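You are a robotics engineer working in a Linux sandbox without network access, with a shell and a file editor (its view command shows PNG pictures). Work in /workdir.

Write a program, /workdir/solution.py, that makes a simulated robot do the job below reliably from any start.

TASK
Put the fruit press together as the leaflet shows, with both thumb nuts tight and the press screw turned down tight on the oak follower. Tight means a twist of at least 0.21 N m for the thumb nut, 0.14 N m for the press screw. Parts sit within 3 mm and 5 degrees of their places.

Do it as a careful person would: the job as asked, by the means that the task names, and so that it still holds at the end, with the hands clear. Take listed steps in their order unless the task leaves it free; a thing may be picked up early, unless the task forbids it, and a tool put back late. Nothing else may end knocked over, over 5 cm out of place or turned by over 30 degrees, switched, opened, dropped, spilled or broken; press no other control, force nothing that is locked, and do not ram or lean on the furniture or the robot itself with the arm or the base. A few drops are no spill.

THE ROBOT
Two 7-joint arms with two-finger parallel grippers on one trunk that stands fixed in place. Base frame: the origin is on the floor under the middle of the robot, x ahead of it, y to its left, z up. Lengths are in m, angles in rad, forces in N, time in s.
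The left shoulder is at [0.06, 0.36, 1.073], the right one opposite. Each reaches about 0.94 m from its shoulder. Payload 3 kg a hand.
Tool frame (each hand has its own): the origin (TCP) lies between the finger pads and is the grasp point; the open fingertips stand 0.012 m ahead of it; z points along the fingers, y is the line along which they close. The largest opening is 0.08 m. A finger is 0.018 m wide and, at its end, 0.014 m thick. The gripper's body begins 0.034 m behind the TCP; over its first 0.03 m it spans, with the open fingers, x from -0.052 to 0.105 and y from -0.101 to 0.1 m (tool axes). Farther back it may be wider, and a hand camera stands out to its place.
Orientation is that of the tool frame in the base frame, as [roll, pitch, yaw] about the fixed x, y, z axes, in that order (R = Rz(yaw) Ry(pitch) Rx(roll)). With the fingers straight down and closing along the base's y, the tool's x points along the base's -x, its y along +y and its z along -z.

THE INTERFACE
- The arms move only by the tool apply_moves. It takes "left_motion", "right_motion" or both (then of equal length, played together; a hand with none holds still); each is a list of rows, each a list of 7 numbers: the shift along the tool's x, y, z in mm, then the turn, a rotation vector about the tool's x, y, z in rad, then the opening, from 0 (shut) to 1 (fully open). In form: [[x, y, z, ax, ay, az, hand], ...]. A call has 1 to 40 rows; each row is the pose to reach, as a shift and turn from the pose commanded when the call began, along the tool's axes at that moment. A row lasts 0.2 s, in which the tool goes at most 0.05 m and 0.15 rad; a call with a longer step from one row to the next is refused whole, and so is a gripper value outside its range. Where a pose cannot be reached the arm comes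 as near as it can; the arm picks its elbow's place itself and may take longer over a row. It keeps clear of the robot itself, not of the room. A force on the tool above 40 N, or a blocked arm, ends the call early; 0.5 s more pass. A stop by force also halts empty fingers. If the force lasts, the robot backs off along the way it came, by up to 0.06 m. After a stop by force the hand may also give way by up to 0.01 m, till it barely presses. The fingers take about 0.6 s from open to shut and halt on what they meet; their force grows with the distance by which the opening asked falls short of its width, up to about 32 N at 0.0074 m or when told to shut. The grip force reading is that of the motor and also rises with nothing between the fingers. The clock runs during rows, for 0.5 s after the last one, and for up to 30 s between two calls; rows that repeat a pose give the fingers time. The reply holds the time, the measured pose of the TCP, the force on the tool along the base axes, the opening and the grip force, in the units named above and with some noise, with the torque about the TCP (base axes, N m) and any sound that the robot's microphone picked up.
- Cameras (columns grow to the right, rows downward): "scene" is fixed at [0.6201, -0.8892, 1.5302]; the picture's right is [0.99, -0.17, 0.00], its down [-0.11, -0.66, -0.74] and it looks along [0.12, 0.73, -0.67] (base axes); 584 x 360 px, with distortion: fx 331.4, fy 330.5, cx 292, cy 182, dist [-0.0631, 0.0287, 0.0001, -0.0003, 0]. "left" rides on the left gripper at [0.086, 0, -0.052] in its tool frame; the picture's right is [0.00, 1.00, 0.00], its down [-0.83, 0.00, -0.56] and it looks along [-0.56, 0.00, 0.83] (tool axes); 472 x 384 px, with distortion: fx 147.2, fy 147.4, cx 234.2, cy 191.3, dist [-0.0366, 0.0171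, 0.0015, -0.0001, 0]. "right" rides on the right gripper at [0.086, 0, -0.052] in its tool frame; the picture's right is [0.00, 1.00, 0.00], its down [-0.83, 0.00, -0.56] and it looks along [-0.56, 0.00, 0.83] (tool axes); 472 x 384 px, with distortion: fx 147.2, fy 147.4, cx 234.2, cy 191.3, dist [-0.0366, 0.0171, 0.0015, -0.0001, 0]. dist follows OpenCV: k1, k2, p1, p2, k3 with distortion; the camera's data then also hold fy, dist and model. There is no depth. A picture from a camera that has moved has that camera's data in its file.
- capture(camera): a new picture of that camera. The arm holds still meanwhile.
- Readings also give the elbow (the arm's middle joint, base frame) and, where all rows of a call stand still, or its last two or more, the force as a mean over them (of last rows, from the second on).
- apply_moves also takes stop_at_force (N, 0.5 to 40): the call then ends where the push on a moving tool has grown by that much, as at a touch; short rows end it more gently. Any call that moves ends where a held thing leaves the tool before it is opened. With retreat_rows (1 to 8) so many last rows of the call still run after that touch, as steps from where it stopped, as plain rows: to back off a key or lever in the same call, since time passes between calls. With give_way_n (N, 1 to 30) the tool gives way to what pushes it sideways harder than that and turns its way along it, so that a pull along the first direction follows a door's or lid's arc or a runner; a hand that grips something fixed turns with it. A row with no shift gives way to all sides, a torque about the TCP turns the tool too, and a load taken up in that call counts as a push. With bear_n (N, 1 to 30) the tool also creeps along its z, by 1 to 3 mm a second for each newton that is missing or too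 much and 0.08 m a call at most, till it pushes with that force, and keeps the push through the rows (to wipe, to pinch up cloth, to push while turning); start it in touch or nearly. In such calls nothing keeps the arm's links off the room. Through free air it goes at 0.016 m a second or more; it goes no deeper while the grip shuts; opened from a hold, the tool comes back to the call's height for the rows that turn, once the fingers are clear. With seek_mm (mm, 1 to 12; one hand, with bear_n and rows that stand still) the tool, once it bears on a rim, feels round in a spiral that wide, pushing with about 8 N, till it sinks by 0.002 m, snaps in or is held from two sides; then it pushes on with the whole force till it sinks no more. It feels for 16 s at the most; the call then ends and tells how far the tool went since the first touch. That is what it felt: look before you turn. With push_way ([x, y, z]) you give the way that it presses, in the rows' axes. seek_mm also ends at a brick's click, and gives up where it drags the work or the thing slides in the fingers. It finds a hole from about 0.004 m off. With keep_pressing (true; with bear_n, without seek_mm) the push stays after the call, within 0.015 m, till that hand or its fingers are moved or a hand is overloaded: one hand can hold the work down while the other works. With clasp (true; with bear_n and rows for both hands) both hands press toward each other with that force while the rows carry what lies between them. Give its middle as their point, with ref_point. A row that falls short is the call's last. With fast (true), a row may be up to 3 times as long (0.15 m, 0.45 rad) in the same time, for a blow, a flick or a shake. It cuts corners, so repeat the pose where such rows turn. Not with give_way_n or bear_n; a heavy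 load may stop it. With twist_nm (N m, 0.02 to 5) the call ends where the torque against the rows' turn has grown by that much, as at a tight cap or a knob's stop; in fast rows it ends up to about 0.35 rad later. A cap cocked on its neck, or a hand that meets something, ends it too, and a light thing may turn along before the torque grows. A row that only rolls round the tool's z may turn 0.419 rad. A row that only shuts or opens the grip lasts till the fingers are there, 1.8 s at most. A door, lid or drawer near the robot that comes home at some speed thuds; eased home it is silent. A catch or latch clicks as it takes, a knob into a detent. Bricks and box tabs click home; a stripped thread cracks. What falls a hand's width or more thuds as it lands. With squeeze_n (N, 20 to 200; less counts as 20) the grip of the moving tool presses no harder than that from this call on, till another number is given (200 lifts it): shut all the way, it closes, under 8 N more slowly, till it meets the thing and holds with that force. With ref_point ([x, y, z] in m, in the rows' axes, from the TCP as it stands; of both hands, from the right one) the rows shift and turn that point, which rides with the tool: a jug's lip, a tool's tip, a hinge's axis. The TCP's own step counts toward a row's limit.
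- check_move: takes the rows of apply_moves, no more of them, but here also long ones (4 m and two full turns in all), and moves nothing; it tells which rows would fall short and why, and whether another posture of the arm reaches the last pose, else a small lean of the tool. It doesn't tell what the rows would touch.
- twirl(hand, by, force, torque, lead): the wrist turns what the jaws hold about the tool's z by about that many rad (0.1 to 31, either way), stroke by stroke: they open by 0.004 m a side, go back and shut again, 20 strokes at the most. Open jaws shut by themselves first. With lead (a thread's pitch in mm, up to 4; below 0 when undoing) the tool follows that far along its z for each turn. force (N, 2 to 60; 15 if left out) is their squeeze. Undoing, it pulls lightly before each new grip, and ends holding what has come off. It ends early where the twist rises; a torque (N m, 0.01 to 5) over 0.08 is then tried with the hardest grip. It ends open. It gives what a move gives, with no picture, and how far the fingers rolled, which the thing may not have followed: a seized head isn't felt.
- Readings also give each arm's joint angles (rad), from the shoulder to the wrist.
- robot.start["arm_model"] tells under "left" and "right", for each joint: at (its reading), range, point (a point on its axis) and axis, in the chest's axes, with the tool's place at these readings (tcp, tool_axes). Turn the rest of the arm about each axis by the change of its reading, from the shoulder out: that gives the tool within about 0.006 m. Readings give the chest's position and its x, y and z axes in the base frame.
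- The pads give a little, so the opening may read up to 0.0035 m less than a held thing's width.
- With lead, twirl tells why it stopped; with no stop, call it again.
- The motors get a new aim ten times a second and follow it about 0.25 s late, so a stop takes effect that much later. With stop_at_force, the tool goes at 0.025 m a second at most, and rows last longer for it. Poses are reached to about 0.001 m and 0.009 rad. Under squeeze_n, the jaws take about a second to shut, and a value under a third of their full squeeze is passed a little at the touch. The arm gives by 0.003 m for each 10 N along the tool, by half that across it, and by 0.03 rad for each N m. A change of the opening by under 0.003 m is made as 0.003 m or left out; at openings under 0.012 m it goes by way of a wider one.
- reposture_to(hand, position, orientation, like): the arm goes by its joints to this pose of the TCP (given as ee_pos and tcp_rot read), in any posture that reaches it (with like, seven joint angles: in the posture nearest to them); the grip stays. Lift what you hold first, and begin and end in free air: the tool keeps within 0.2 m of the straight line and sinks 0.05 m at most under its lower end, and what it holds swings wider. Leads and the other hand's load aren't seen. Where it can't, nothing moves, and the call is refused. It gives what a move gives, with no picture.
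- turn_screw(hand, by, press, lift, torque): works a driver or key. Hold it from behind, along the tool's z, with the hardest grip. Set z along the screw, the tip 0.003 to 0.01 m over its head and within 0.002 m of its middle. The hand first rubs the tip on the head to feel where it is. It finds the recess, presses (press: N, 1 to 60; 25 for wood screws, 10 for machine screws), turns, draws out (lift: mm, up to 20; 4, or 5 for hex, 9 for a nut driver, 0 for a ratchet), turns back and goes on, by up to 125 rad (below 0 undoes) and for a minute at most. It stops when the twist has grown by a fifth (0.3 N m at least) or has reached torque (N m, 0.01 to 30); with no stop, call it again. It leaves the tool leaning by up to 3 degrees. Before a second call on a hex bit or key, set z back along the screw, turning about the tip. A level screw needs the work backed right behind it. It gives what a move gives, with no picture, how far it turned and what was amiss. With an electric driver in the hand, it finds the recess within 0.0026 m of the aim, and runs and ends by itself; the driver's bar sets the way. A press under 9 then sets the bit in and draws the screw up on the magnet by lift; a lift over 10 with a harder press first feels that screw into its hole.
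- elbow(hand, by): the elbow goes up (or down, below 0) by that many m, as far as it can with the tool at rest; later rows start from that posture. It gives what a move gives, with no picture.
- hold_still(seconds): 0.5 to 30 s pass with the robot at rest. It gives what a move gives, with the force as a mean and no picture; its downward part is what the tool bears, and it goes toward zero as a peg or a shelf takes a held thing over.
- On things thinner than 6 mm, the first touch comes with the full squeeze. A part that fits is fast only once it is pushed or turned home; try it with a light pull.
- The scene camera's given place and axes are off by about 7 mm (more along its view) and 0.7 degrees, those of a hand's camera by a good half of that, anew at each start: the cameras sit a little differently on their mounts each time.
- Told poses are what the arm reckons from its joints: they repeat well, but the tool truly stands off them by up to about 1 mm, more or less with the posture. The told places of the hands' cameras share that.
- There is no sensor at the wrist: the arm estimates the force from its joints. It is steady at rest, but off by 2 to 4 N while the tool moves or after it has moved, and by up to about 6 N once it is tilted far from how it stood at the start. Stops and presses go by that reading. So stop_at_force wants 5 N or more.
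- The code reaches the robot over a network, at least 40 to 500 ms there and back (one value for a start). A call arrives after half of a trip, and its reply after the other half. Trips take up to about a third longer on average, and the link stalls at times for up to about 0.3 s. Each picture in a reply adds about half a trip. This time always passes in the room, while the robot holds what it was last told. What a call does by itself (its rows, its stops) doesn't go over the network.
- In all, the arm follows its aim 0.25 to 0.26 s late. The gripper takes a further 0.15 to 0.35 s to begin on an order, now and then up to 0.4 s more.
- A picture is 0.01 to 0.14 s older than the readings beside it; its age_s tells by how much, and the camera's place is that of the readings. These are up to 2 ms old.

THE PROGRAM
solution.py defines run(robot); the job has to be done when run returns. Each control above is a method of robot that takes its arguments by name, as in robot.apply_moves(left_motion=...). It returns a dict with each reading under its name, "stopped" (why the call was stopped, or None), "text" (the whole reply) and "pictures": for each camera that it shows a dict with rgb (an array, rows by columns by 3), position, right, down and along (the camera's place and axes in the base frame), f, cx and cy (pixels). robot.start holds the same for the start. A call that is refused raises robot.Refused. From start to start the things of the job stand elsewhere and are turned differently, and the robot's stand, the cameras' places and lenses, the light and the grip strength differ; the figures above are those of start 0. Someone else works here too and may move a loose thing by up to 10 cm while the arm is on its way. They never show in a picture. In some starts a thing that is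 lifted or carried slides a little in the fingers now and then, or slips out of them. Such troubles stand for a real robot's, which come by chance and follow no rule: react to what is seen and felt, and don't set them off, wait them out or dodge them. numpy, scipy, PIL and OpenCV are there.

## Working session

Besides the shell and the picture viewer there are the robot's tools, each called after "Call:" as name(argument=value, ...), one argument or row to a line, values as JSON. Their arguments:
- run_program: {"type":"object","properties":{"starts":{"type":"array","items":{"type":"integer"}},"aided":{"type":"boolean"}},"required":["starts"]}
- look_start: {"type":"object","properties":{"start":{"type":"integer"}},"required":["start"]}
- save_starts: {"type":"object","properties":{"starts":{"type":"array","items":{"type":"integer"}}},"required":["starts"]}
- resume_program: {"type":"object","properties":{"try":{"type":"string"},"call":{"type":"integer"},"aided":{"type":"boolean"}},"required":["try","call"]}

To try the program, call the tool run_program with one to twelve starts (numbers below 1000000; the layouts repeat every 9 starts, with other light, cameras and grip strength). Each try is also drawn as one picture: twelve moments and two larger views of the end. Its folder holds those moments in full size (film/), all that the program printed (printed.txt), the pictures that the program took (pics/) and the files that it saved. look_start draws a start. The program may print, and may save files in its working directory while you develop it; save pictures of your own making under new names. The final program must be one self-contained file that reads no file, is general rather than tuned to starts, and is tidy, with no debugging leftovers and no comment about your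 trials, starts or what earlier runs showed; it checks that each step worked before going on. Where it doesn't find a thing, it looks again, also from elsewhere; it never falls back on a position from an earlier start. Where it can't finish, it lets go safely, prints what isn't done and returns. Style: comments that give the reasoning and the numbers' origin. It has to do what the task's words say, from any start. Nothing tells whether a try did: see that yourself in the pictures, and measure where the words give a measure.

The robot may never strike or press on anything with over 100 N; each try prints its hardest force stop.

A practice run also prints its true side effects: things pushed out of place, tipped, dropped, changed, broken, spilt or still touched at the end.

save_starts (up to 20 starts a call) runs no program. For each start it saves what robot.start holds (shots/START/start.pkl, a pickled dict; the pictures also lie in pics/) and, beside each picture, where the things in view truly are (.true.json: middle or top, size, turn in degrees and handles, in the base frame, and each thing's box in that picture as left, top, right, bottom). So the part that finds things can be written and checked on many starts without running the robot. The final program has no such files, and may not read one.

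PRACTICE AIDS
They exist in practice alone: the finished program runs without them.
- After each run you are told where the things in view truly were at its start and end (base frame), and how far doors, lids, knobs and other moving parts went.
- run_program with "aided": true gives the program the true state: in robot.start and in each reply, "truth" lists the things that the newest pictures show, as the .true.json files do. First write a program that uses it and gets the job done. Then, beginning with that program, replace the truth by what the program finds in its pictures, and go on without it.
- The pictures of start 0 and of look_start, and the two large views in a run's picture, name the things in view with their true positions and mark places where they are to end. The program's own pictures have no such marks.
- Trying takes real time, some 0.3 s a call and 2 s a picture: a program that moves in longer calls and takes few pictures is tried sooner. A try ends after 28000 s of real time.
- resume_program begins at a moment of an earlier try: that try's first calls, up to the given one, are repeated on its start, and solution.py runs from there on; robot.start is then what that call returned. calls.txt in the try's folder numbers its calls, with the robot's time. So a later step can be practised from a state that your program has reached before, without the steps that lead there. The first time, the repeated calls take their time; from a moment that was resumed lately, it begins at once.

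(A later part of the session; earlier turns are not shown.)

```bash
cd /workdir; cat src/a_geometry.py; cat dev/tail.py; cat dev/x3.py; cat dev/build.sh; cat dev/h.py; cat dev/vt.py
```

```text
"""Puts the fruit press together with two arms and their hand cameras.

Every part has a small solid model. The models serve to find the parts in the pictures, to measure
how a part sits in the fingers, and to choose grips that reach and touch nothing else.
Lengths are in m, angles in rad, forces in N. A pose is a 4 x 4 matrix.
"""
from dataclasses import dataclass, replace
from functools import cached_property, partial
from itertools import chain, islice, product

import cv2
import numpy as np
from scipy.spatial import ConvexHull, cKDTree
from scipy.spatial.transform import Rotation
from scipy.stats import siegelslopes

# ----------------------------------------------------------------------------------------------
# Poses and solids
# ----------------------------------------------------------------------------------------------

UP = np.array([0.0, 0.0, 1.0])
TURN = 2 * np.pi
SIDES = 24  # a 24-gon stays within 1 % of its circle
RED, OAK, WALNUT, BRASS, PALE, BLACK, GREY, HOLE, MIRROR = range(9)


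def frame(place=(0, 0, 0), yaw=0.0, turn=None):
    """The pose at a place, turned about the upright by yaw or by a rotation vector."""
    pose = np.eye(4)
    pose[:3, :3] = Rotation.from_rotvec((0, 0, yaw) if turn is None else turn).as_matrix()
    pose[:3, 3] = place
    return pose


def inverse(pose):
    return np.linalg.inv(pose)


def carry(pose, points):
    return np.asarray(points) @ pose[:3, :3].T + pose[:3, 3]


def shifted(pose, shift):
    return frame(shift) @ pose


def heading(angle):
    angle = np.asarray(angle, float)
    return np.stack([np.cos(angle), np.sin(angle), 0 * angle], -1)


def bearing(vector):
    return np.arctan2(vector[1], vector[0])


def length(vectors):
    return np.linalg.norm(vectors, axis=-1)


def unit(vectors):
    return vectors / np.maximum(length(vectors), 1e-12)[..., None]


def circle(radius, at=(0, 0), count=SIDES, phase=0.0):
    return radius * heading(phase + TURN * np.arange(count) / count) + [*at, 0]


def rectangle(size, at=(0, 0), yaw=0.0):
    corners = np.array([[1, 1, 0], [-1, 1, 0], [-1, -1, 0], [1, -1, 0]]) * [*size, 0] / 2
    return carry(frame([*at, 0], yaw), corners)


def along(start, end, spacing):
    """Evenly spaced points of a line, without its ends."""
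    count = max(1, int(length(end - start) / spacing))
    return start + (np.arange(count)[:, None] + 0.5) / count * (end - start)


class Shape:
    """A solid made of upright prisms, with the edges and colours by which it is recognised."""

    EDGE_SPACING = 0.004  # about 4 pixels in a close view
    SKIN_SPACING = 0.008  # as thick as the thinnest obstacle, a tie rod

    def __init__(self, bevel=0.0):
        self.bevel = bevel  # the radius to which its outer edges are rounded
        self.hulls = np.zeros((0, SIDES + 2, 4))  # per prism its planes: inside, n . p + d < 0
        self.balls = np.zeros((0, 4))  # per prism a sphere round it
        self.corners = np.zeros((0, 3))
        self.skin = np.zeros((0, 3))  # points all over its surface
        self.coat = np.zeros((0, 4))  # their normals and colours
        self.edges = np.zeros((0, 16))  # point, tangent, the two faces' normals and widths, darkness, bevel
        self.barrels = []  # round sides, whose outline depends on the viewer
        self.spots = np.zeros((0, 4))  # point, colour

    def block(self, outline, low, high, colour=MIRROR):
        """A convex prism that blocks the view and the hand, but whose edges are not looked for."""
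        ahead = np.roll(outline, -1, 0)
        normals = np.cross(unit(ahead - outline), UP)
        planes = np.vstack([np.c_[normals, -(normals * outline).sum(1)], [0, 0, -1, low], [0, 0, 1, -high]])
        self.hulls = np.concatenate([self.hulls, [np.resize(planes, (SIDES + 2, 4))]])
        middle = outline.mean(0)
        radius = np.hypot(length(outline - middle).max(), (high - low) / 2)
        self.balls = np.vstack([self.balls, [*middle[:2], (low + high) / 2, radius]])
        self.corners = np.vstack([self.corners, outline + low * UP, outline + high * UP])
        sides = [np.vstack([a, along(a, b, self.SKIN_SPACING)]) for a, b in zip(outline, ahead)]
        rim, outward = np.vstack(sides), np.repeat(normals, [len(side) for side in sides], 0)
        rings = int(length(rim - middle).min() / self.SKIN_SPACING) + 1
        lid = np.vstack([middle + (rim - middle) * k / rings for k in range(rings)])
        levels = np.linspace(low, high, int((high - low) / self.SKIN_SPACING) + 2)
        skin = np.vstack([rim + z * UP for z in levels] + [lid + low * UP, lid + high * UP])
        _, kept = np.unique(np.round(skin / (0.6 * self.SKIN_SPACING)), axis=0, return_index=True)
        facing = np.vstack([outward] * len(levels) + [0 * lid - UP, 0 * lid + UP])
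        self.skin = np.vstack([self.skin, skin[kept]])
        self.coat = np.vstack([self.coat, np.c_[facing[kept], np.full(len(kept), colour)]])
        return self

    def ring_block(self, inner, outer, low, high, colour):
        count = 16
        inside, outside = circle(inner, count=count), circle(outer, count=count)
        for k in range(count):
            self.block(np.array([inside[k - 1], outside[k - 1], outside[k], inside[k]]), low, high, colour)
        return self

    def add_edge(self, points, tangent, first, second, widths, dark=False):
        rows = np.zeros((len(points), 16))
        rows[:, :3], rows[:, 3:6], rows[:, 6:9], rows[:, 9:12] = points, tangent, first, second
        rows[:, 12:] = *widths, dark, 0 if dark else self.bevel
        self.edges = np.vstack([self.edges, rows])

    def add_spots(self, points, colour):
        if colour != MIRROR:
            self.spots = np.vstack([self.spots, np.c_[points, np.full(len(points), colour)]])

    def rim(self, radius, z, at=(0, 0), facing=1, side=1, widths=(1, 1), dark=False):
        """A round edge between a level face (facing up or down) and a wall (side: out or in)."""
        normals = circle(1, count=int(np.clip(TURN * radius / self.EDGE_SPACING, 16 - 10 * dark, 64)))
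        self.add_edge(radius * normals + [*at, z], np.cross(UP, normals), facing * UP, side * normals, widths, dark)
        return self

    def border(self, outline, z, facing=1, side=1, widths=(1, 1), dark=False):
        for start, end in zip(outline, np.roll(outline, -1, 0)):
            tangent = unit(end - start)
            spacing = np.clip(self.EDGE_SPACING, *(length(end - start) / np.array([24, 6.1])))
            self.add_edge(along(start, end, spacing) + z * UP, tangent, facing * UP,
                          side * np.cross(tangent, UP), widths, dark)
        return self

    def prism(self, outline, low, high, colour):
        self.block(outline, low, high, colour)
        sides = np.roll(outline, -1, 0) - outline
        normals, widths = np.cross(unit(sides), UP), length(sides)
        for z, facing in (low, -1), (high, 1):
            self.border(outline, z, facing, widths=(widths.min(), high - low))
            inset = 0.8 * outline + 0.2 * outline.mean(0) + z * UP
            self.add_spots(np.vstack([along(a, b, 0.03) for a, b in zip(inset, np.roll(inset, -1, 0))]), colour)
        for k, corner in enumerate(outline):
            self.add_edge(along(corner + low * UP, corner + high * UP, 2 * self.EDGE_SPACING), UP,
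                          normals[k - 1], normals[k], (widths[k - 1], widths[k]))
            middle = corner + sides[k] / 2
            self.add_spots(along(middle + low * UP, middle + high * UP, 0.03), colour)
        return self

    def drum(self, radius, low, high, colour, at=(0, 0), bore=0.0, ends=None):
        """A cylinder, whose ends may have another colour. Its bore is only a dark mark."""
        self.block(circle(radius, at), low, high, colour).barrels.append((*at, low, high, radius))
        for z, facing in (low, -1), (high, 1):
            self.rim(radius, z, at, facing, widths=(radius - bore, high - low))
            self.add_spots(circle(0.6 * radius + 0.4 * bore, at, 6) + z * UP, colour if ends is None else ends)
            if bore:
                self.hole(bore, z, at, facing)
        for point in circle(radius, at, 6):
            self.add_spots(along(point + low * UP, point + high * UP, 0.03), colour)
        return self

    def hole(self, radius, z, at=(0, 0), facing=1):
        self.add_spots([[*at, z]], HOLE)
        return self.rim(radius, z, at, facing, side=-1, dark=True)

    def slot(self, outline, z):
        self.add_spots([outline.mean(0) + z * UP], HOLE)
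        return self.border(outline, z, side=-1, dark=True)

    def join(self, other, pose):
        """Adds another shape that stands upright on this one."""
        pose = frame(pose[:3, 3], bearing(pose[:3, 0]))
        self.hulls = np.concatenate([self.hulls, other.hulls @ inverse(pose)])
        self.balls = np.vstack([self.balls, np.c_[carry(pose, other.balls[:, :3]), other.balls[:, 3]]])
        self.corners = np.vstack([self.corners, carry(pose, other.corners)])
        self.skin = np.vstack([self.skin, carry(pose, other.skin)])
        self.coat = np.vstack([self.coat, np.c_[other.coat[:, :3] @ pose[:3, :3].T, other.coat[:, 3]]])
        self.spots = np.vstack([self.spots, np.c_[carry(pose, other.spots[:, :3]), other.spots[:, 3]]])
        ways = (other.edges[:, 3:12].reshape(-1, 3) @ pose[:3, :3].T).reshape(-1, 9)
        self.edges = np.vstack([self.edges, np.c_[carry(pose, other.edges[:, :3]), ways, other.edges[:, 12:]]])
        for x, y, low, high, radius in other.barrels:
            x, y, z = carry(pose, (x, y, 0))
            self.barrels.append((x, y, z + low, z + high, radius))
        return self

    @cached_property
    def rests(self):
        """The ways that may point down when the shape lies on a level top: its centre is then over a face."""
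        planes, centre = ConvexHull(self.corners).equations, self.skin.mean(0)
        feet = centre - planes[:, :3] * (planes @ [*centre, 1])[:, None]
        return np.unique(planes[(feet @ planes[:, :3].T + planes[:, 3]).max(1) < 1e-6, :3].round(5), axis=0)

    def outline(self, eye, focal):
        """The edges that face an eye: points, tangents and, at holes, the way to the dark side."""
        points, tangents, first, second = np.split(self.edges[:, :12], 4, axis=1)
        sight = unit(eye - points)
        facing = np.c_[(first * sight).sum(1), (second * sight).sum(1)]
        pixels = facing * self.edges[:, 12:14] * (focal / length(eye - points))[:, None]
        # A crease within 3 pixels of the next edge cannot be told from it.
        kept = (facing.max(1) > 0) & ((facing.min(1) <= 0) | (pixels.min(1) > 3))
        # A rounded edge shows at the middle of its rounding, or where the line of sight grazes it.
        outward, grazed = first + second, np.cross(tangents, sight)
        grazed *= np.sign((grazed * outward).sum(1))[:, None]
        shown = unit(np.where(facing.min(1)[:, None] > 0, outward, grazed))
        points = points + self.edges[:, 15:] * (shown - outward / (1 + (first * second).sum(1))[:, None])
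        rows = [np.c_[points, tangents, second * self.edges[:, 14:15]][kept]]
        for x, y, low, high, radius in self.barrels:
            toward = eye[:2] - (x, y)
            if length(toward) > 1.5 * radius:
                for normal in heading(bearing(toward) + np.arccos(radius / length(toward)) * np.array([1, -1])):
                    foot = radius * normal + (x, y, 0)
                    line = along(foot + low * UP, foot + high * UP, self.EDGE_SPACING)
                    rows.append(np.c_[line, np.tile([*UP, 0, 0, 0], (len(line), 1))])
        return np.vstack(rows)

    def hides(self, points, eye, margin):
        """Which points the shape, grown by a margin, hides from the eye."""
        sight = eye - points
        offsets = self.balls[None, :, :3] - points[:, None]
        nearest = np.clip(np.einsum('pbk,pk->pb', offsets, sight) / (sight ** 2).sum(1)[:, None], 0, 1)
        rays, prisms = np.nonzero(length(offsets - nearest[..., None] * sight[:, None]) < self.balls[:, 3] + 0.002)
        planes = self.hulls[prisms]
        outside = np.einsum('nsk,nk->ns', planes[..., :3], points[rays]) + planes[..., 3] - margin
        rate = np.einsum('nsk,nk->ns', planes[..., :3], sight[rays])
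        crossing = -outside / np.where(rate == 0, 1e-12, rate)
        enters = np.where(rate < 0, crossing, 0).max(1, initial=0)
        leaves = np.where(rate >= 0, crossing, 1).min(1, initial=1)
        return np.isin(np.arange(len(points)), rays[enters < leaves])

    def gap(self, points, enough):
        """The least distance of some points from the shape; distances above 'enough' are not told."""
        near = ((points[:, None] - self.balls[None, :, :3]) ** 2).sum(-1) < (self.balls[:, 3] + enough) ** 2
        for prism in np.flatnonzero(near.any(0)):
            planes = self.hulls[prism]
            enough = min(enough, (points[near[:, prism]] @ planes[:, :3].T + planes[:, 3]).max(1).min())
        return enough


class Thing:
    """A shape at a pose, with the things that ride on it."""

    def __init__(self, name, shape, pose):
        self.name, self.shape, self.pose = name, shape, pose
        self.riders = []
        self.original = self  # a thing that is tried at other poses must not hide itself

    @property
    def place(self):
        return self.pose[:3, 3]

    @property
    def skin(self):
        return carry(self.pose, self.shape.skin)

    @property
    def middle(self):
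        return carry(self.pose, (self.shape.skin.min(0) + self.shape.skin.max(0)) / 2)

    @property
    def tilt(self):
        return np.arccos(np.clip(self.pose[2, 2], -1, 1))

    def overturned(self):
        return self.at(self.pose @ frame(self.shape.skin[:, 2].max() * UP, turn=(TURN / 2, 0, 0)))

    def resting(self, down, floor):
        """The thing, tipped about its middle till one of its own ways points down, and set on a floor."""
        tip = Rotation.align_vectors([-UP], [self.pose[:3, :3] @ down])[0].as_rotvec()
        pose = frame(self.middle, turn=tip) @ shifted(self.pose, -self.middle)
        return self.at(shifted(pose, (floor - carry(pose, self.shape.corners)[:, 2].min()) * UP))

    def at(self, pose):
        twin = Thing(self.name, self.shape, pose)
        twin.original = self.original
        return twin

    def move_to(self, pose):
        for rider in self.riders:
            rider.move_to(pose @ inverse(self.pose) @ rider.pose)
        self.pose = pose

    def laden(self):
        """The thing and its riders as one solid."""
        shape = Shape()
        for member in [self, *self.riders]:
            shape.join(member.shape, inverse(self.pose) @ member.pose)
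        whole = self.at(self.pose)
        whole.shape = shape
        return whole


class Relief:
    """How high some things reach over each spot of a floor, with a margin round them."""

    CELL, CORNER, CELLS = 0.004, np.array([0.2, -1.2]), np.array([300, 600])

    def __init__(self, floor, things, margin=0.0):
        tops = np.full(self.CELLS, floor, np.float32)
        for thing in things:
            np.maximum.at(tops, self.cells(thing.skin), thing.skin[:, 2])
        brush = cv2.getStructuringElement(cv2.MORPH_ELLIPSE, (2 * round(margin / self.CELL) + 1,) * 2)
        self.tops = cv2.dilate(cv2.morphologyEx(tops, cv2.MORPH_CLOSE, np.ones((5, 5))), brush)

    def cells(self, points):
        cells = np.clip(((points[..., :2] - self.CORNER) / self.CELL).astype(int), 0, self.CELLS - 1)
        return cells[..., 0], cells[..., 1]

    def clearance(self, points):
        """How far a set of points, or each of several sets, could sink before it touches."""
        return (points[..., 2] - self.tops[self.cells(points)]).min(-1)


# ======== development wrapper (not part of the final program) ========
import pickle as _pk, time as _tm, traceback as _tb
np.set_printoptions(suppress=True, linewidth=250, precision=4)
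_S = dict(calls=0, n=0, t=0.0, log=None, job=None)
def _log(*a):
    print(f"[{_S['calls']} {_S['t']:.0f}]", *a, file=_S['log'], flush=True)
def _mm(x): return (np.asarray(x) * 1000).round(1)
def _d6(A, B):
    M = inverse(A) @ B
    return f'{_mm(M[:3,3])} {_mm(Rotation.from_matrix(M[:3,:3]).as_rotvec()).round()}'
class _Robot:
    def __init__(s, r): s.r = r; s.start = r.start; s.Refused = r.Refused
    def __getattr__(s, name):
        def call(**k):
            r = getattr(s.r, name)(**k); _S['calls'] += 1
            if 'time' in r: _S['t'] = r['time']
            if name != 'capture':
                h = k.get('hand') or ('left' if 'left_motion' in k else 'right')
                extra = {x: r[x] for x in r if not x.startswith(('left', 'right', 'chest', 'text', 'pic', 'stop', 'time', 'truth'))}
                _log('  ', name[:5], h[0], len(k.get(h + '_motion', [])), 'F' if 'stop_at_force' in k else '', r[h + '_ee_pos'], r[h + '_wrist_force'], r[h + '_gripper_width'], r[h + '_finger_force'], (r['stopped'] or '')[:60], extra or '')
            return r
        return call
def _wrap(owner, name, after):
    f = getattr(owner, name) if isinstance(owner, type) else owner[name]
    def g(*a, **k): return after(f, *a, **k)
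    if isinstance(owner, type): setattr(owner, name, g)
    else: owner[name] = g
def _things(b): return [(t.name, t.pose, b.things.index(b.holder_of(t)) if b.holder_of(t) else None) for t in b.things]
def _view(f, s, picture, eye, hand):
    f(s, picture, eye, hand); job = _S['job']; arm = [a for a in job.arms if a.eye is eye][0]
    pic = dict(picture); pic['rgb'] = cv2.imencode('.png', pic['rgb'])[1]
    _pk.dump(dict(pic=pic, tool=hand.pose, width=arm.width, eye=(eye.correction, eye.grey), side=arm.side, things=_things(job.bench), height=job.bench.height, front=job.bench.front,
                  load=arm.load and (arm.load.name, arm.load.pose)), open(f"v{_S['calls']:04d}.pk", 'wb'))
    _log('look', arm.side[0], 'drift', _mm(arm.drift))
_wrap(View, '__init__', _view)
def _settle(f, views, thing, *a):
    r = f(views, thing, *a)
    if not _S.get('quiet'): _log('settle', thing.name, _d6(thing.pose, r[0]), f'{r[1]:.2f}')
    return r
_wrap(globals(), 'settle', _settle)
def _search(f, views, thing, *a):
    if _S.get('quiet'): return f(views, thing, *a)
    _S['quiet'] = 1; r = f(views, thing, *a); _S['quiet'] = 0
    _log('search', thing.name, r[0][:3, 3], f'{bearing(r[0][:3,0]):.2f} up {r[0][2,:3].round(1)} score {r[1]:.2f}'); return r
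_wrap(globals(), 'search', _search)
def _measure(f, s, arm, *a):
    p = arm.load.pose.copy(); r = f(s, arm, *a); _log('inhand', arm.load.name, _d6(p, arm.load.pose), _S.get('score')); return r
def _cbase(f, s, *a):
    b = s.bench.base.pose; f(s, *a); _log('base', _d6(b, s.bench.base.pose), _S.get('score'))
_wrap(Job, 'check_base', _cbase)
def _hunt(f, s, name, views, middle, half, *a):
    _S['quiet'] = 2; t, w = f(s, name, views, middle, half, *a); _S['quiet'] = 0
    _log('hunt', name, half, t.middle, f'tilt {np.degrees(t.tilt):.0f} worth {w:.2f}')
    _pk.dump((name, t.pose, w, middle, half, [h.pose for h in a]), open(f"h{_S['calls']:04d}.pk", 'wb')); return t, w
_wrap(Bench, 'hunt', _hunt)
def _setdown(f, s, arm, pose):
    _log('setdown', arm.load.name, pose[:3, 3], f'tilt {np.degrees(arm.load.at(pose).tilt):.0f}', arm.stance_for(pose @ inverse(arm.load.pose)).round(3)); return f(s, arm, pose)
_wrap(Job, 'set_down', _setdown)
def _drag(f, s, part):
    _log('drag', part.name, part.middle); return f(s, part)
_wrap(Job, 'drag', _drag)
def _score(f, *a):
    r = f(*a); _S['score'] = round(float(r), 2); return r
_wrap(globals(), 'score', _score)
_wrap(Job, 'measure_load', _measure)
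def _touch(f, s, spot, *a):
    r = f(s, spot, *a); _log('touch', spot, _mm(r)); return r
_wrap(Job, 'touch', _touch)
def _take(f, s, p):
    _log('take', p.part.name, p.arm.side, p.arm.stance_for(p.part.pose @ p.grip).round(3), f'tilt {np.degrees(p.part.tilt):.0f} width {p.width}'); return f(s, p)
_wrap(Job, 'take', _take)
def _lower(f, s, arm, seat, *a):
    _S['seat'] = seat; _log('lower', arm.load.name, seat[:3, 3], arm.stance_for(s.bench.base.pose @ seat @ inverse(arm.load.pose)).round(3))
    try: return f(s, arm, seat, *a)
    finally: _S['seat'] = None
_wrap(Job, 'lower', _lower)
def _feel(f, s, *a, **k):
    r = f(s, *a, **k)
    if s.load and _S.get('seat') is not None: _log('felt', s.load.name, r, _d6(_S['job'].bench.base.pose @ _S['seat'], s.pose @ s.load.pose))
    return r
_wrap(Arm, 'feel', _feel)
def _adopt(f, s):
    if hasattr(s, 'aim'): _log('adopt', _mm(s.drift))
    f(s)
_wrap(Arm, 'adopt_reading', _adopt)
def _init(f, s, robot):
    f(s, robot); _S['job'] = s
    def step(task, g):
        _log('=====', task)
        _pk.dump(dict(things=_things(s.bench), height=s.bench.height, front=s.bench.front, ends=s.bench.ends, left=len(s.steps), task=task, trail=s.trail, busy=s.busy and s.busy.side,
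                      arms=[dict(aim=a.aim, opening=a.opening, eye=(a.eye.correction, a.eye.grey), load=a.load and (a.load.name, a.load.pose), lw=a.load_width) for a in s.arms]), open(f"s{_S['calls']:04d}.pk", 'wb'))
        if _STOP and _STOP in task: raise Trouble('dev stop')
        try: return g()
        except Exception as e:
            _log('!!!!!', type(e).__name__, e); raise
    s.steps = [(t, partial(step, t, g)) for t, g in s.steps]
    if _RESUME:
        d = _pk.load(open(_RESUME, 'rb')); b = s.bench; b.height, b.front, b.ends = d['height'], d['front'], d['ends']; _S['calls'] = int(_RESUME[-7:-3])
        b.things = [Thing(n, SHAPES[n], p) for n, p, h in d['things']]
        for t, (n, p, h) in zip(b.things, d['things']):
            if h is not None: b.things[h].riders.append(t)
        s.steps = s.steps[[t for t, _ in s.steps].index(d['task']):]; s.trail = d['trail']
        for a, e in zip(s.arms, d['arms']):
            a.aim, a.opening, (a.eye.correction, a.eye.grey), a.load_width = e['aim'], e['opening'], e['eye'], e['lw']
            a.load = e['load'] and Thing(e['load'][0], SHAPES[e['load'][0]], e['load'][1])
            if d['busy'] == a.side: s.busy = a
_wrap(Job, '__init__', _init)
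_run = run
def run(robot):
    _S['log'] = open('log.txt', 'w'); t0 = _tm.time()
    try: _run(_Robot(robot))
    except Exception: print(_tb.format_exc()[-900:])
    print('calls', _S['calls'], 'sim', _S['t'], 'real', round(_tm.time() - t0))
# drops parts on purpose, to practise the recovery
_P={'stave':0.3,'drain disc':0.4,'hoop':0.5,'follower':0.6,'sleeve':0.6,'crossbar':0.5,'thumb nut':0.6,'press screw':0.7}
def _lower2(f,job,arm,seat):
    rng=_S['rng']; name=arm.load.name; kind=KINDS[name]; task=job.steps[0][0]
    if task in _S['done'] or rng.uniform()>_P[name]:
        _S['done'].add(task); return f(job,arm,seat)
    _S['done'].add(task)
    goal=arm.stance_for(shifted(job.bench.base.pose@seat,(kind.entry+0.018)*UP)@inverse(arm.load.pose))
    job.trail.append((job.bench.base.pose@seat)[:3,3])
    real=arm.robot; st=dict(k=None)
    def play(stances,**o):
        k=rng.choice([1,1,2,2,3,3,4,5,rng.integers(len(stances))]); st['k']=st['k0']=k=min(k,len(stances)-1)
        stances=(stances+stances[-1:]*3)[:k+3]; st['at']=stances[k]
        return Arm.play(arm,stances,**o)
    class R:
        def apply_moves(s,**k):
            for row in k[arm.side+'_motion']:
                if st['k']<=0: row[6]=min(1,(kind.width+0.02)/0.08)
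                st['k']-=1
            return real.apply_moves(**k)
    arm.robot=R(); arm.play=play
    try: job.travel(arm,goal)
    except Mishap as e: _log('mishap',e)
    arm.robot=real; del arm.play; arm.load=None; arm.set_fingers(min(0.08,kind.width+0.02))
    _log('DROPPED',name,st['k0'],st['at'][:3])
    raise Mishap('x')
_wrap(Job,'lower',_lower2)
def _work(s):
    s.steps=[x for x in s.steps if 'tighten' not in x[0]]
    while s.steps:
        task,step=s.steps[0]
        try:
            for _ in range(ATTEMPTS):
                try:
                    if step(): break
                except Mishap as m: pass
            else: raise Trouble('attempts')
        except Trouble as e:
            print('FAILED',task,e); _log('FAILED',task,e)
            name=[n for n in KINDS if n in task][0]; s.trail=[]
            s.steps=s.steps[:1]+[x for x in s.steps[1:] if name not in x[0] and not (name in ('sleeve','crossbar') and 0)]
        s.steps.pop(0)
Job.work=_work
def _init2(f,s,robot):
    f(s,robot); _S['rng']=np.random.default_rng(int(robot.start['pictures']['scene']['rgb'].astype(int).sum()) if 'pictures' in robot.start and 'scene' in robot.start['pictures'] else 1); _S['done']=set()
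_wrap(Job,'__init__',_init2)
#!/bin/bash
# build.sh final | build.sh dev [resume state file] [stop text]
cd /workdir; cat src/[a-z]_*.py > solution.py
if [ "$1" = dev ]; then cat dev/tail.py >> solution.py; echo "_RESUME, _STOP = '$2', '$3'" >> solution.py; [ -n "$4" ] && cat "$4" >> solution.py; fi
python3 -c "import solution" && wc -l solution.py
# h.py run s/n ... : the three views of a hunt with its result
exec(open('/workdir/dev/vt.py').read())
def huntcase(run,n):
    name,pose,w,middle,half,hints=pickle.load(open(f'/workdir/runs/{run}/h{n:04d}.pk','rb'))
    ns=[k for k,_ in events(run,'look') if k<=n][-3:]; L=[loadp(run,k) for k in ns]; views=[l[0] for l in L]
    for v in views: v.eye=views[0].eye
    return Thing(name,SHAPES[name],pose),w,middle,half,[Thing(name,SHAPES[name],h) for h in hints],views,L[-1][1]
if __name__=='__main__' and len(sys.argv)>2:
    items=[]
    for a in sys.argv[2:]:
        s,n=a.split('/'); t,w,middle,half,hints,views,b=huntcase(f'{sys.argv[1]}_start{s}',int(n))
        items+=[(v,[t],b.things,f'{a} {w:.2f}') for v in views]
    overlay(items,cell=(250,220),cols=6,maxsc=3)
import sys,pickle,glob,os,time
src=''.join(open(f).read() for f in sorted(glob.glob('/workdir/src/[a-z]_*.py')))
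exec(compile(src,'all','exec'))
np.set_printoptions(suppress=True,linewidth=200,precision=4)
CAMMOUNT=np.eye(4); CAMMOUNT[:3,:3]=Rotation.from_matrix(np.c_[[0,1,0],[-0.83,0,-0.56],[-0.56,0,0.83]]).as_matrix(); CAMMOUNT[:3,3]=[0.086,0,-0.052]
_H={}
def H(o):
    if o not in _H: _H[o]=finger_shape(o)
    return _H[o]
def caleye(c):
    e=Eye(); e.correction=frame(c[:3],turn=-np.array(c[3:])); return e
def loadv(f,eye,o=0.08):
    d=pickle.load(open(f,'rb')); T=np.eye(4); T[:3,3],T[:3,:3]=d['tcp']
    return View(d['pic'],eye,Thing('hand',H(o),T))
def overlay(items,out='/workdir/tmp/a.png',cell=(600,450),cols=3,maxsc=6):
    ims=[]
    for it in items:
        v,things,others=it[:3]; label=it[3] if len(it)>3 else ''
        pts=[]
        for t in things:
            e,s=v.visible(t,others); M=inverse(v.pose)@t.pose
            pts.append((v.pixels(carry(M,e[:,:3]))[0],v.pixels(carry(M,s[:,:3]))[0]))
        allp=np.vstack([p[0] for p in pts]+[np.zeros((0,2))])
        if len(allp)==0: allp=np.array([[0,0],[472,300]])
        lo,hi=allp.min(0)-8,allp.max(0)+8; sc=min(maxsc,*(np.array(cell)/(hi-lo))); c=(lo+hi)/2
        A=np.array([[sc,0,cell[0]/2-sc*c[0]],[0,sc,cell[1]/2-sc*c[1]]])
        im=cv2.warpAffine(v.image[:,:,::-1].astype(np.uint8),A,cell,flags=cv2.INTER_CUBIC)
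        for e,s in pts:
            for u in e@A[:,:2].T+A[:,2]: cv2.circle(im,tuple((u*8).astype(int)),8,(0,255,0),-1,cv2.LINE_AA,3)
            for u in s@A[:,:2].T+A[:,2]: cv2.circle(im,tuple((u*8).astype(int)),10,(255,255,0),-1,cv2.LINE_AA,3)
        cv2.putText(im,label,(5,15),0,0.5,(0,255,255),1); ims.append(im)
    while len(ims)%cols: ims.append(ims[0]*0)
    cv2.imwrite(out,np.vstack([np.hstack(ims[i:i+cols]) for i in range(0,len(ims),cols)]))
def yawof(T): return bearing(T[:3,0])
def loadp(run,n):
    """a picture saved by the dev wrapper: view, bench, held thing"""
    f=glob.glob(f'/workdir/runs/{run}*/v{n:04d}.pk')[0]; d=pickle.load(open(f,'rb')); pic=dict(d['pic']); pic['rgb']=cv2.imdecode(pic['rgb'],1)
    eye=Eye(); eye.correction,eye.grey=d['eye']; v=View(pic,eye,Thing('fingers',finger_shape(d['width']),d['tool'])); v.side=d['side']
    b=Bench(); b.height,b.front=d['height'],d['front']; b.ends=pickle.load(open(sorted(glob.glob(os.path.dirname(f)+'/s*.pk'))[-1],'rb'))['ends']; b.things=[Thing(k,SHAPES[k],p) for k,p,h in d['things']]
    for t,(k,p,h) in zip(b.things,d['things']):
        if h is not None: b.things[h].riders.append(t)
    if b.ends is None and b.named('base'): b.ends=b.base.place[1]+np.array([-0.65,0.65])
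    held=d['load'] and Thing(d['load'][0],SHAPES[d['load'][0]],d['tool']@d['load'][1])
    return v,b,held
import re
def d6(A,B):
    M=inverse(A)@B; return f'{(M[:3,3]*1e3).round(1)} {(Rotation.from_matrix(M[:3,:3]).as_rotvec()*1e3).round()}'
def events(run,pat):
    return [(int(l[1:].split()[0]),l.split('] ',1)[1].strip()) for l in open(glob.glob(f'/workdir/runs/{run}/log.txt')[0]) if re.search(pat,l)]
class Fake: pass
def mkjob(run,task):
    """the job as it stood when a step first began"""
    r=Fake(); r.start=pickle.load(open('/workdir/shots/0/start.pkl','rb')); job=Job(r); b=job.bench
    d=next(d for d in (pickle.load(open(f,'rb')) for f in sorted(glob.glob(f'/workdir/runs/{run}/s0*.pk'))) if task in d['task'])
    b.height,b.front,b.ends=d['height'],d['front'],d['ends']
    b.things=[Thing(n,SHAPES[n],p) for n,p,h in d['things']]
    for t,(n,p,h) in zip(b.things,d['things']):
        if h is not None: b.things[h].riders.append(t)
    return job
def pstr(p):
    if not p: return 'NONE'
    s0,s1=p.arm.stance_for(p.part.pose@p.grip),p.arm.stance_for(p.goal@p.grip)
    return f'{p.arm.side[0]} w{p.width} y{s0[3]:.1f}>{s1[3]:.1f} l{length(s0[4:]):.2f}>{length(s1[4:]):.2f} t{np.degrees(p.part.tilt):.0f}>{np.degrees(p.part.at(p.goal).tilt):.0f} m{p.mark:.1f}'
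```

```bash
cd /workdir; export OMP_NUM_THREADS=1; ls runs | tail -30; for r in runs/02[2-5]_start*; do grep -H "hunt sleeve" $r/log.txt | sed 's/runs\///; s/\/log.txt//' ; done | cut -c1-120
```

```text
022_start14
022_start15
022_start16
022_start17
022_start9
023_start18
023_start19
023_start20
023_start21
023_start22
023_start23
024_start24
024_start25
024_start26
024_start27
024_start28
024_start29
024_start30
024_start31
024_start32
025_start33
025_start34
025_start35
025_start36
025_start37
025_start38
025_start39
025_start40
025_start41
026_start33
025_start33:[1864 4726] hunt sleeve 0.2 [0.6509 0.3602 0.788 ] tilt 0 worth 0.65
025_start33:[1871 4744] hunt sleeve 0.02 [0.6497 0.362  0.788 ] tilt 0 worth 0.74
025_start33:[2031 4917] hunt sleeve 0.2 [0.6496 0.3624 0.788 ] tilt 0 worth 0.64
025_start33:[2038 4935] hunt sleeve 0.02 [0.6496 0.3624 0.788 ] tilt 180 worth 0.70
025_start33:[2050 4964] hunt sleeve 0.2 [0.6497 0.3625 0.788 ] tilt 0 worth 0.66
025_start33:[2057 4982] hunt sleeve 0.02 [0.6499 0.362  0.788 ] tilt 180 worth 0.73
025_start33:[2221 5157] hunt sleeve 0.2 [0.6497 0.3626 0.788 ] tilt 0 worth 0.66
025_start33:[2228 5174] hunt sleeve 0.02 [0.6503 0.3632 0.788 ] tilt 0 worth 0.74
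025_start33:[2390 5349] hunt sleeve 0.2 [0.6499 0.3634 0.788 ] tilt 0 worth 0.66
025_start33:[2397 5367] hunt sleeve 0.02 [0.6491 0.3641 0.788 ] tilt 180 worth 0.71
025_start33:[2561 5540] hunt sleeve 0.2 [0.6493 0.3642 0.788 ] tilt 0 worth 0.65
025_start33:[2568 5558] hunt sleeve 0.02 [0.6489 0.3641 0.788 ] tilt 180 worth 0.71
025_start33:[2730 5728] hunt sleeve 0.2 [0.649  0.3644 0.788 ] tilt 0 worth 0.66
025_start33:[2737 5746] hunt sleeve 0.02 [0.6492 0.3646 0.788 ] tilt 0 worth 0.72
025_start33:[2899 5918] hunt sleeve 0.2 [0.649  0.3644 0.788 ] tilt 0 worth 0.66
025_start33:[2906 5937] hunt sleeve 0.02 [0.6486 0.3641 0.788 ] tilt 180 worth 0.72
025_start33:[3067 6108] hunt sleeve 0.2 [0.6487 0.3644 0.788 ] tilt 0 worth 0.64
025_start33:[3074 6126] hunt sleeve 0.02 [0.6484 0.3651 0.788 ] tilt 0 worth 0.75
025_start33:[3235 6299] hunt sleeve 0.2 [0.6482 0.3657 0.788 ] tilt 0 worth 0.66
025_start33:[3242 6317] hunt sleeve 0.02 [0.6484 0.3662 0.788 ] tilt 180 worth 0.73
025_start33:[3404 6490] hunt sleeve 0.2 [0.6483 0.3663 0.788 ] tilt 0 worth 0.65
025_start33:[3411 6508] hunt sleeve 0.02 [0.6483 0.366  0.788 ] tilt 180 worth 0.72
025_start33:[3423 6539] hunt sleeve 0.2 [0.6523 0.5433 0.751 ] tilt 90 worth 0.08
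025_start33:[3430 6559] hunt sleeve 0.2 [0.7435 0.0074 0.7952] tilt 93 worth 0.27
025_start33:[3438 6592] hunt sleeve 0.02 [0.7426 0.0057 0.7994] tilt 90 worth 0.27
025_start33:[3446 6617] hunt sleeve 0.2 [ 0.5597 -0.0243  0.751 ] tilt 90 worth 0.20
025_start33:[3453 6645] hunt sleeve 0.02 [ 0.596  -0.0416  0.751 ] tilt 90 worth 0.15
025_start33:[3461 6668] hunt sleeve 0.2 [ 0.6999 -0.0357  0.809 ] tilt 0 worth 0.25
025_start33:[3469 6692] hunt sleeve 0.02 [ 0.6883 -0.0321  0.8292] tilt 28 worth 0.08
025_start33:[3477 6715] hunt sleeve 0.2 [0.6142 0.3512 0.7774] tilt 23 worth 0.21
025_start33:[3484 6733] hunt sleeve 0.02 [0.6121 0.3655 0.751 ] tilt 90 worth 0.17
025_start33:[3491 6754] hunt sleeve 0.2 [ 0.6809 -0.1909  0.876 ] tilt 0 worth 0.13
025_start33:[3498 6774] hunt sleeve 0.2 [ 0.5367 -0.4571  0.776 ] tilt 180 worth 0.20
025_start33:[3505 6792] hunt sleeve 0.02 [ 0.5462 -0.4488  0.7768] tilt 27 worth 0.11
025_start33:[3523 6842] hunt sleeve 0.2 [ 0.5603 -0.026   0.751 ] tilt 90 worth 0.29
025_start33:[3530 6871] hunt sleeve 0.02 [ 0.6111 -0.0182  0.751 ] tilt 90 worth 0.24
025_start33:[3538 6896] hunt sleeve 0.2 [0.6793 0.1996 0.751 ] tilt 90 worth 0.27
025_start33:[3545 6920] hunt sleeve 0.02 [0.6881 0.1786 0.7634] tilt 85 worth 0.12
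025_start33:[3552 6941] hunt sleeve 0.2 [0.6063 0.3435 0.751 ] tilt 90 worth 0.17
025_start33:[3559 6961] hunt sleeve 0.2 [ 0.545  -0.2635  0.776 ] tilt 0 worth 0.20
025_start33:[3566 6983] hunt sleeve 0.02 [ 0.5343 -0.2737  0.751 ] tilt 90 worth 0.05
025_start33:[3573 7003] hunt sleeve 0.2 [ 0.5353 -0.4546  0.776 ] tilt 180 worth 0.20
025_start33:[3580 7022] hunt sleeve 0.02 [ 0.5349 -0.4485  0.751 ] tilt 90 worth 0.09
025_start34:[435 1102] hunt sleeve 0.2 [0.6462 0.3466 0.7514] tilt 90 worth 0.05
025_start34:[442 1125] hunt sleeve 0.2 [ 0.646  -0.3213  0.7764] tilt 180 worth -0.02
025_start34:[449 1146] hunt sleeve 0.2 [0.559  0.0659 0.7514] tilt 90 worth 0.34
025_start34:[457 1173] hunt sleeve 0.02 [0.5559 0.0582 0.7514] tilt 90 worth 0.13
025_start34:[464 1195] hunt sleeve 0.2 [0.6377 0.1948 0.7549] tilt 83 worth 0.22
025_start34:[471 1220] hunt sleeve 0.02 [0.6321 0.1956 0.7514] tilt 90 worth 0.30
025_start34:[478 1244] hunt sleeve 0.2 [0.6697 0.3883 0.7649] tilt 89 worth 0.22
025_start34:[485 1266] hunt sleeve 0.02 [0.6576 0.4076 0.8354] tilt 90 worth 0.11
025_start34:[492 1290] hunt sleeve 0.2 [ 0.7644 -0.2394  0.7514] tilt 90 worth 0.10
025_start34:[499 1310] hunt sleeve 0.2 [ 0.5345 -0.4074  0.7764] tilt 0 worth 0.21
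025_start34:[506 1330] hunt sleeve 0.02 [ 0.5623 -0.4013  0.7582] tilt 78 worth 0.13
025_start34:[520 1363] hunt sleeve 0.2 [0.6516 0.4021 0.7884] tilt 0 worth 0.58
025_start34:[527 1384] hunt sleeve 0.02 [0.6516 0.4021 0.7884] tilt 0 worth 0.67
025_start34:[527 1384] hunt sleeve 0.2 [0.6956 0.4029 0.7884] tilt 0 worth 0.55
025_start34:[534 1414] hunt sleeve 0.02 [0.6957 0.4034 0.7884] tilt 180 worth 0.62
025_start34:[557 1473] hunt sleeve 0.2 [0.652  0.402  0.7884] tilt 0 worth 0.59
025_start34:[564 1492] hunt sleeve 0.02 [0.6509 0.4016 0.7884] tilt 0 worth 0.70
025_start35:[589 1786] hunt sleeve 0.2 [0.5929 0.5376 0.7883] tilt 0 worth 0.70
025_start35:[596 1806] hunt sleeve 0.02 [0.5932 0.5357 0.7883] tilt 180 worth 0.71
025_start36:[412 1059] hunt sleeve 0.2 [0.6427 0.1889 0.7773] tilt 90 worth 0.13
025_start36:[419 1085] hunt sleeve 0.2 [ 0.6982 -0.1483  0.8761] tilt 0 worth 0.14
025_start36:[426 1106] hunt sleeve 0.2 [ 0.5284 -0.0015  0.7761] tilt 180 worth 0.17
025_start36:[434 1130] hunt sleeve 0.2 [0.6656 0.0016 0.9003] tilt 134 worth 0.23
025_start36:[441 1151] hunt sleeve 0.02 [ 0.6652 -0.0267  0.9291] tilt 130 worth 0.10
025_start36:[448 1176] hunt sleeve 0.2 [0.5339 0.37   0.7761] tilt 180 worth 0.19
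025_start36:[455 1196] hunt sleeve 0.02 [0.5055 0.3795 0.7761] tilt 0 worth 0.07
025_start36:[462 1219] hunt sleeve 0.2 [ 0.6982 -0.1483  0.8761] tilt 0 worth 0.15
025_start36:[469 1239] hunt sleeve 0.2 [ 0.5341 -0.4237  0.7761] tilt 0 worth 0.19
025_start36:[476 1259] hunt sleeve 0.02 [ 0.5409 -0.442   0.7762] tilt 26 worth 0.10
025_start36:[494 1312] hunt sleeve 0.2 [0.6347 0.0919 0.8761] tilt 0 worth 0.06
025_start36:[502 1335] hunt sleeve 0.2 [0.5348 0.181  0.7511] tilt 90 worth 0.24
025_start36:[509 1360] hunt sleeve 0.02 [0.5407 0.1302 0.7511] tilt 90 worth 0.13
025_start36:[516 1382] hunt sleeve 0.2 [0.6103 0.4522 0.7511] tilt 90 worth 0.07
025_start36:[523 1404] hunt sleeve 0.2 [ 0.5367 -0.2319  0.7761] tilt 180 worth 0.20
025_start36:[530 1427] hunt sleeve 0.02 [ 0.5271 -0.2461  0.7511] tilt 90 worth 0.08
025_start36:[537 1448] hunt sleeve 0.2 [ 0.5345 -0.425   0.7761] tilt 180 worth 0.20
025_start36:[544 1468] hunt sleeve 0.02 [ 0.5106 -0.4613  0.7761] tilt 0 worth 0.08
025_start37:[558 1551] hunt sleeve 0.2 [0.4849 0.6676 0.776 ] tilt 180 worth 0.09
025_start37:[565 1574] hunt sleeve 0.2 [0.8815 0.0279 0.751 ] tilt 90 worth 0.06
025_start37:[573 1598] hunt sleeve 0.2 [ 0.7017 -0.1058  0.7772] tilt 90 worth 0.37
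025_start37:[581 1626] hunt sleeve 0.02 [ 0.6848 -0.1283  0.751 ] tilt 90 worth 0.28
025_start37:[589 1653] hunt sleeve 0.2 [0.6538 0.2329 0.876 ] tilt 0 worth 0.17
025_start37:[596 1675] hunt sleeve 0.2 [0.4616 0.492  0.776 ] tilt 180 worth 0.23
025_start37:[603 1697] hunt sleeve 0.02 [0.485  0.4903 0.7567] tilt 92 worth 0.10
025_start37:[610 1722] hunt sleeve 0.2 [ 0.6999 -0.175   0.751 ] tilt 90 worth 0.31
025_start37:[617 1751] hunt sleeve 0.02 [ 0.6981 -0.1758  0.751 ] tilt 90 worth 0.29
025_start37:[624 1776] hunt sleeve 0.2 [ 0.621  -0.2589  0.751 ] tilt 90 worth 0.22
025_start37:[631 1796] hunt sleeve 0.02 [ 0.6262 -0.2485  0.751 ] tilt 90 worth 0.13
025_start37:[767 2036] hunt sleeve 0.2 [0.5465 0.4884 0.788 ] tilt 0 worth 0.61
025_start37:[774 2056] hunt sleeve 0.02 [0.5446 0.4886 0.788 ] tilt 0 worth 0.71
025_start37:[774 2056] hunt sleeve 0.2 [0.323 0.359 0.776] tilt 180 worth 0.18
025_start37:[781 2083] hunt sleeve 0.02 [0.3234 0.3571 0.751 ] tilt 90 worth 0.05
025_start37:[788 2105] hunt sleeve 0.2 [0.3346 0.3364 0.751 ] tilt 90 worth 0.16
025_start37:[795 2128] hunt sleeve 0.2 [ 0.4738 -0.1774  0.776 ] tilt 180 worth 0.10
025_start37:[803 2153] hunt sleeve 0.2 [ 0.6732 -0.016   0.876 ] tilt 0 worth 0.25
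025_start37:[811 2178] hunt sleeve 0.02 [ 0.6822 -0.0027  0.9032] tilt 8 worth 0.27
025_start37:[819 2204] hunt sleeve 0.2 [0.6528 0.2332 0.876 ] tilt 0 worth 0.15
025_start37:[826 2225] hunt sleeve 0.2 [0.4619 0.4935 0.776 ] tilt 180 worth 0.22
025_start37:[833 2246] hunt sleeve 0.02 [0.4766 0.5096 0.751 ] tilt 90 worth 0.13
025_start37:[840 2270] hunt sleeve 0.2 [0.6701 0.0675 0.8385] tilt 180 worth 0.12
025_start37:[847 2292] hunt sleeve 0.2 [ 0.6197 -0.257   0.751 ] tilt 90 worth 0.22
025_start37:[854 2312] hunt sleeve 0.02 [ 0.6237 -0.2437  0.751 ] tilt 90 worth 0.16
025_start37:[957 2502] hunt sleeve 0.2 [ 0.7809 -0.0336  0.7525] tilt 86 worth 0.36
025_start37:[965 2529] hunt sleeve 0.02 [ 0.7786 -0.0343  0.751 ] tilt 90 worth 0.24
025_start37:[973 2553] hunt sleeve 0.2 [0.6527 0.2333 0.876 ] tilt 0 worth 0.18
025_start37:[980 2573] hunt sleeve 0.02 [0.6611 0.228  0.876 ] tilt 0 worth 0.21
025_start37:[987 2596] hunt sleeve 0.2 [0.4624 0.4924 0.776 ] tilt 0 worth 0.23
025_start37:[994 2616] hunt sleeve 0.02 [0.4852 0.4741 0.7577] tilt 98 worth 0.16
025_start37:[1001 2638] hunt sleeve 0.2 [ 0.7813 -0.0346  0.751 ] tilt 90 worth 0.24
025_start37:[1008 2661] hunt sleeve 0.02 [ 0.7807 -0.0354  0.751 ] tilt 90 worth 0.25
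025_start37:[1015 2683] hunt sleeve 0.2 [ 0.6225 -0.2589  0.751 ] tilt 90 worth 0.20
025_start37:[1022 2702] hunt sleeve 0.02 [ 0.6242 -0.2442  0.751 ] tilt 90 worth 0.15
025_start38:[447 1151] hunt sleeve 0.2 [0.4084 0.3473 0.7498] tilt 90 worth 0.18
025_start38:[454 1173] hunt sleeve 0.2 [0.7582 0.0694 0.7979] tilt 92 worth 0.37
025_start38:[462 1196] hunt sleeve 0.02 [0.7485 0.0653 0.8006] tilt 90 worth 0.26
025_start38:[469 1219] hunt sleeve 0.2 [ 0.645  -0.1162  0.8748] tilt 0 worth 0.21
025_start38:[477 1250] hunt sleeve 0.02 [ 0.6509 -0.1137  0.7767] tilt 175 worth 0.24
025_start38:[485 1273] hunt sleeve 0.2 [0.7183 0.1228 0.8748] tilt 0 worth 0.20
025_start38:[492 1293] hunt sleeve 0.02 [0.7208 0.1226 0.7748] tilt 0 worth 0.15
025_start38:[499 1314] hunt sleeve 0.2 [0.5955 0.625  0.7498] tilt 90 worth 0.03
025_start38:[506 1336] hunt sleeve 0.2 [ 0.645  -0.1162  0.8748] tilt 0 worth 0.23
025_start38:[513 1354] hunt sleeve 0.02 [ 0.6419 -0.113   0.8498] tilt 90 worth 0.16
025_start38:[520 1377] hunt sleeve 0.2 [ 0.5677 -0.3832  0.7748] tilt 180 worth 0.21
025_start38:[527 1395] hunt sleeve 0.02 [ 0.5913 -0.373   0.7565] tilt 95 worth 0.12
025_start38:[545 1441] hunt sleeve 0.2 [0.5025 0.0315 0.7599] tilt 72 worth 0.24
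025_start38:[552 1464] hunt sleeve 0.02 [0.5394 0.0337 0.7498] tilt 90 worth 0.08
025_start38:[559 1484] hunt sleeve 0.2 [0.7179 0.1226 0.8748] tilt 0 worth 0.20
025_start38:[566 1504] hunt sleeve 0.02 [0.7285 0.1174 0.8748] tilt 0 worth 0.14
025_start38:[573 1525] hunt sleeve 0.2 [0.5058 0.4017 0.7748] tilt 180 worth 0.21
025_start38:[580 1543] hunt sleeve 0.02 [0.4894 0.3963 0.7498] tilt 90 worth 0.08
025_start38:[587 1564] hunt sleeve 0.2 [ 0.6931 -0.379   0.7498] tilt 90 worth 0.03
025_start38:[594 1585] hunt sleeve 0.2 [ 0.5675 -0.385   0.7748] tilt 180 worth 0.18
025_start38:[601 1604] hunt sleeve 0.02 [ 0.5675 -0.3787  0.7498] tilt 90 worth 0.11
025_start39:[403 1012] hunt sleeve 0.2 [0.7259 0.2506 0.7887] tilt 0 worth 0.58
025_start39:[410 1032] hunt sleeve 0.02 [0.7228 0.2515 0.7887] tilt 180 worth 0.68
025_start39:[434 1094] hunt sleeve 0.2 [0.7179 0.123  0.7779] tilt 90 worth 0.37
025_start39:[441 1120] hunt sleeve 0.02 [0.7183 0.12   0.7779] tilt 90 worth 0.45
025_start39:[462 1192] hunt sleeve 0.2 [0.4982 0.3058 0.7767] tilt 180 worth 0.19
025_start39:[469 1212] hunt sleeve 0.02 [0.4904 0.3219 0.7517] tilt 90 worth 0.09
025_start39:[476 1234] hunt sleeve 0.2 [0.675  0.0172 0.8767] tilt 0 worth 0.21
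025_start39:[483 1254] hunt sleeve 0.02 [0.6895 0.01   0.8767] tilt 0 worth 0.18
025_start39:[491 1280] hunt sleeve 0.2 [ 0.5599 -0.044   0.757 ] tilt 96 worth 0.34
025_start39:[498 1302] hunt sleeve 0.02 [ 0.6261 -0.0522  0.8343] tilt 2 worth 0.31
025_start40:[377 924] hunt sleeve 0.2 [0.6496 0.4626 0.7875] tilt 0 worth 0.51
025_start40:[384 943] hunt sleeve 0.02 [0.6467 0.4619 0.7875] tilt 0 worth 0.60
025_start40:[407 1003] hunt sleeve 0.2 [0.3752 0.3249 0.7755] tilt 0 worth 0.21
025_start40:[414 1021] hunt sleeve 0.02 [0.355  0.321  0.7755] tilt 0 worth 0.06
025_start40:[421 1042] hunt sleeve 0.2 [0.4523 0.1364 0.7755] tilt 0 worth 0.14
025_start40:[428 1064] hunt sleeve 0.2 [ 0.5806 -0.0847  0.7753] tilt 14 worth 0.31
025_start40:[436 1090] hunt sleeve 0.02 [ 0.5684 -0.1048  0.7505] tilt 90 worth 0.10
025_start40:[444 1115] hunt sleeve 0.2 [0.6079 0.2631 0.7505] tilt 90 worth 0.31
025_start40:[451 1143] hunt sleeve 0.02 [0.6189 0.2648 0.7556] tilt 89 worth 0.30
025_start40:[458 1168] hunt sleeve 0.2 [0.4933 0.4101 0.7755] tilt 180 worth 0.21
025_start40:[465 1188] hunt sleeve 0.02 [0.4492 0.3838 0.7505] tilt 90 worth 0.06
025_start40:[472 1211] hunt sleeve 0.2 [ 0.8279 -0.1922  0.7505] tilt 90 worth 0.04
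025_start40:[479 1231] hunt sleeve 0.2 [ 0.6039 -0.3587  0.7505] tilt 90 worth 0.17
025_start41:[486 1132] hunt sleeve 0.2 [0.7396 0.3456 0.789 ] tilt 0 worth 0.60
025_start41:[493 1152] hunt sleeve 0.02 [0.7393 0.3448 0.789 ] tilt 0 worth 0.65
```

```bash
cd /workdir; export OMP_NUM_THREADS=1; python3 dev/h.py 025 37/573 37/581 37/610 37/617 37/957 37/965 38/454 38/462 40/444 40/451 34/464 34/471
```

```text
(no output)
```

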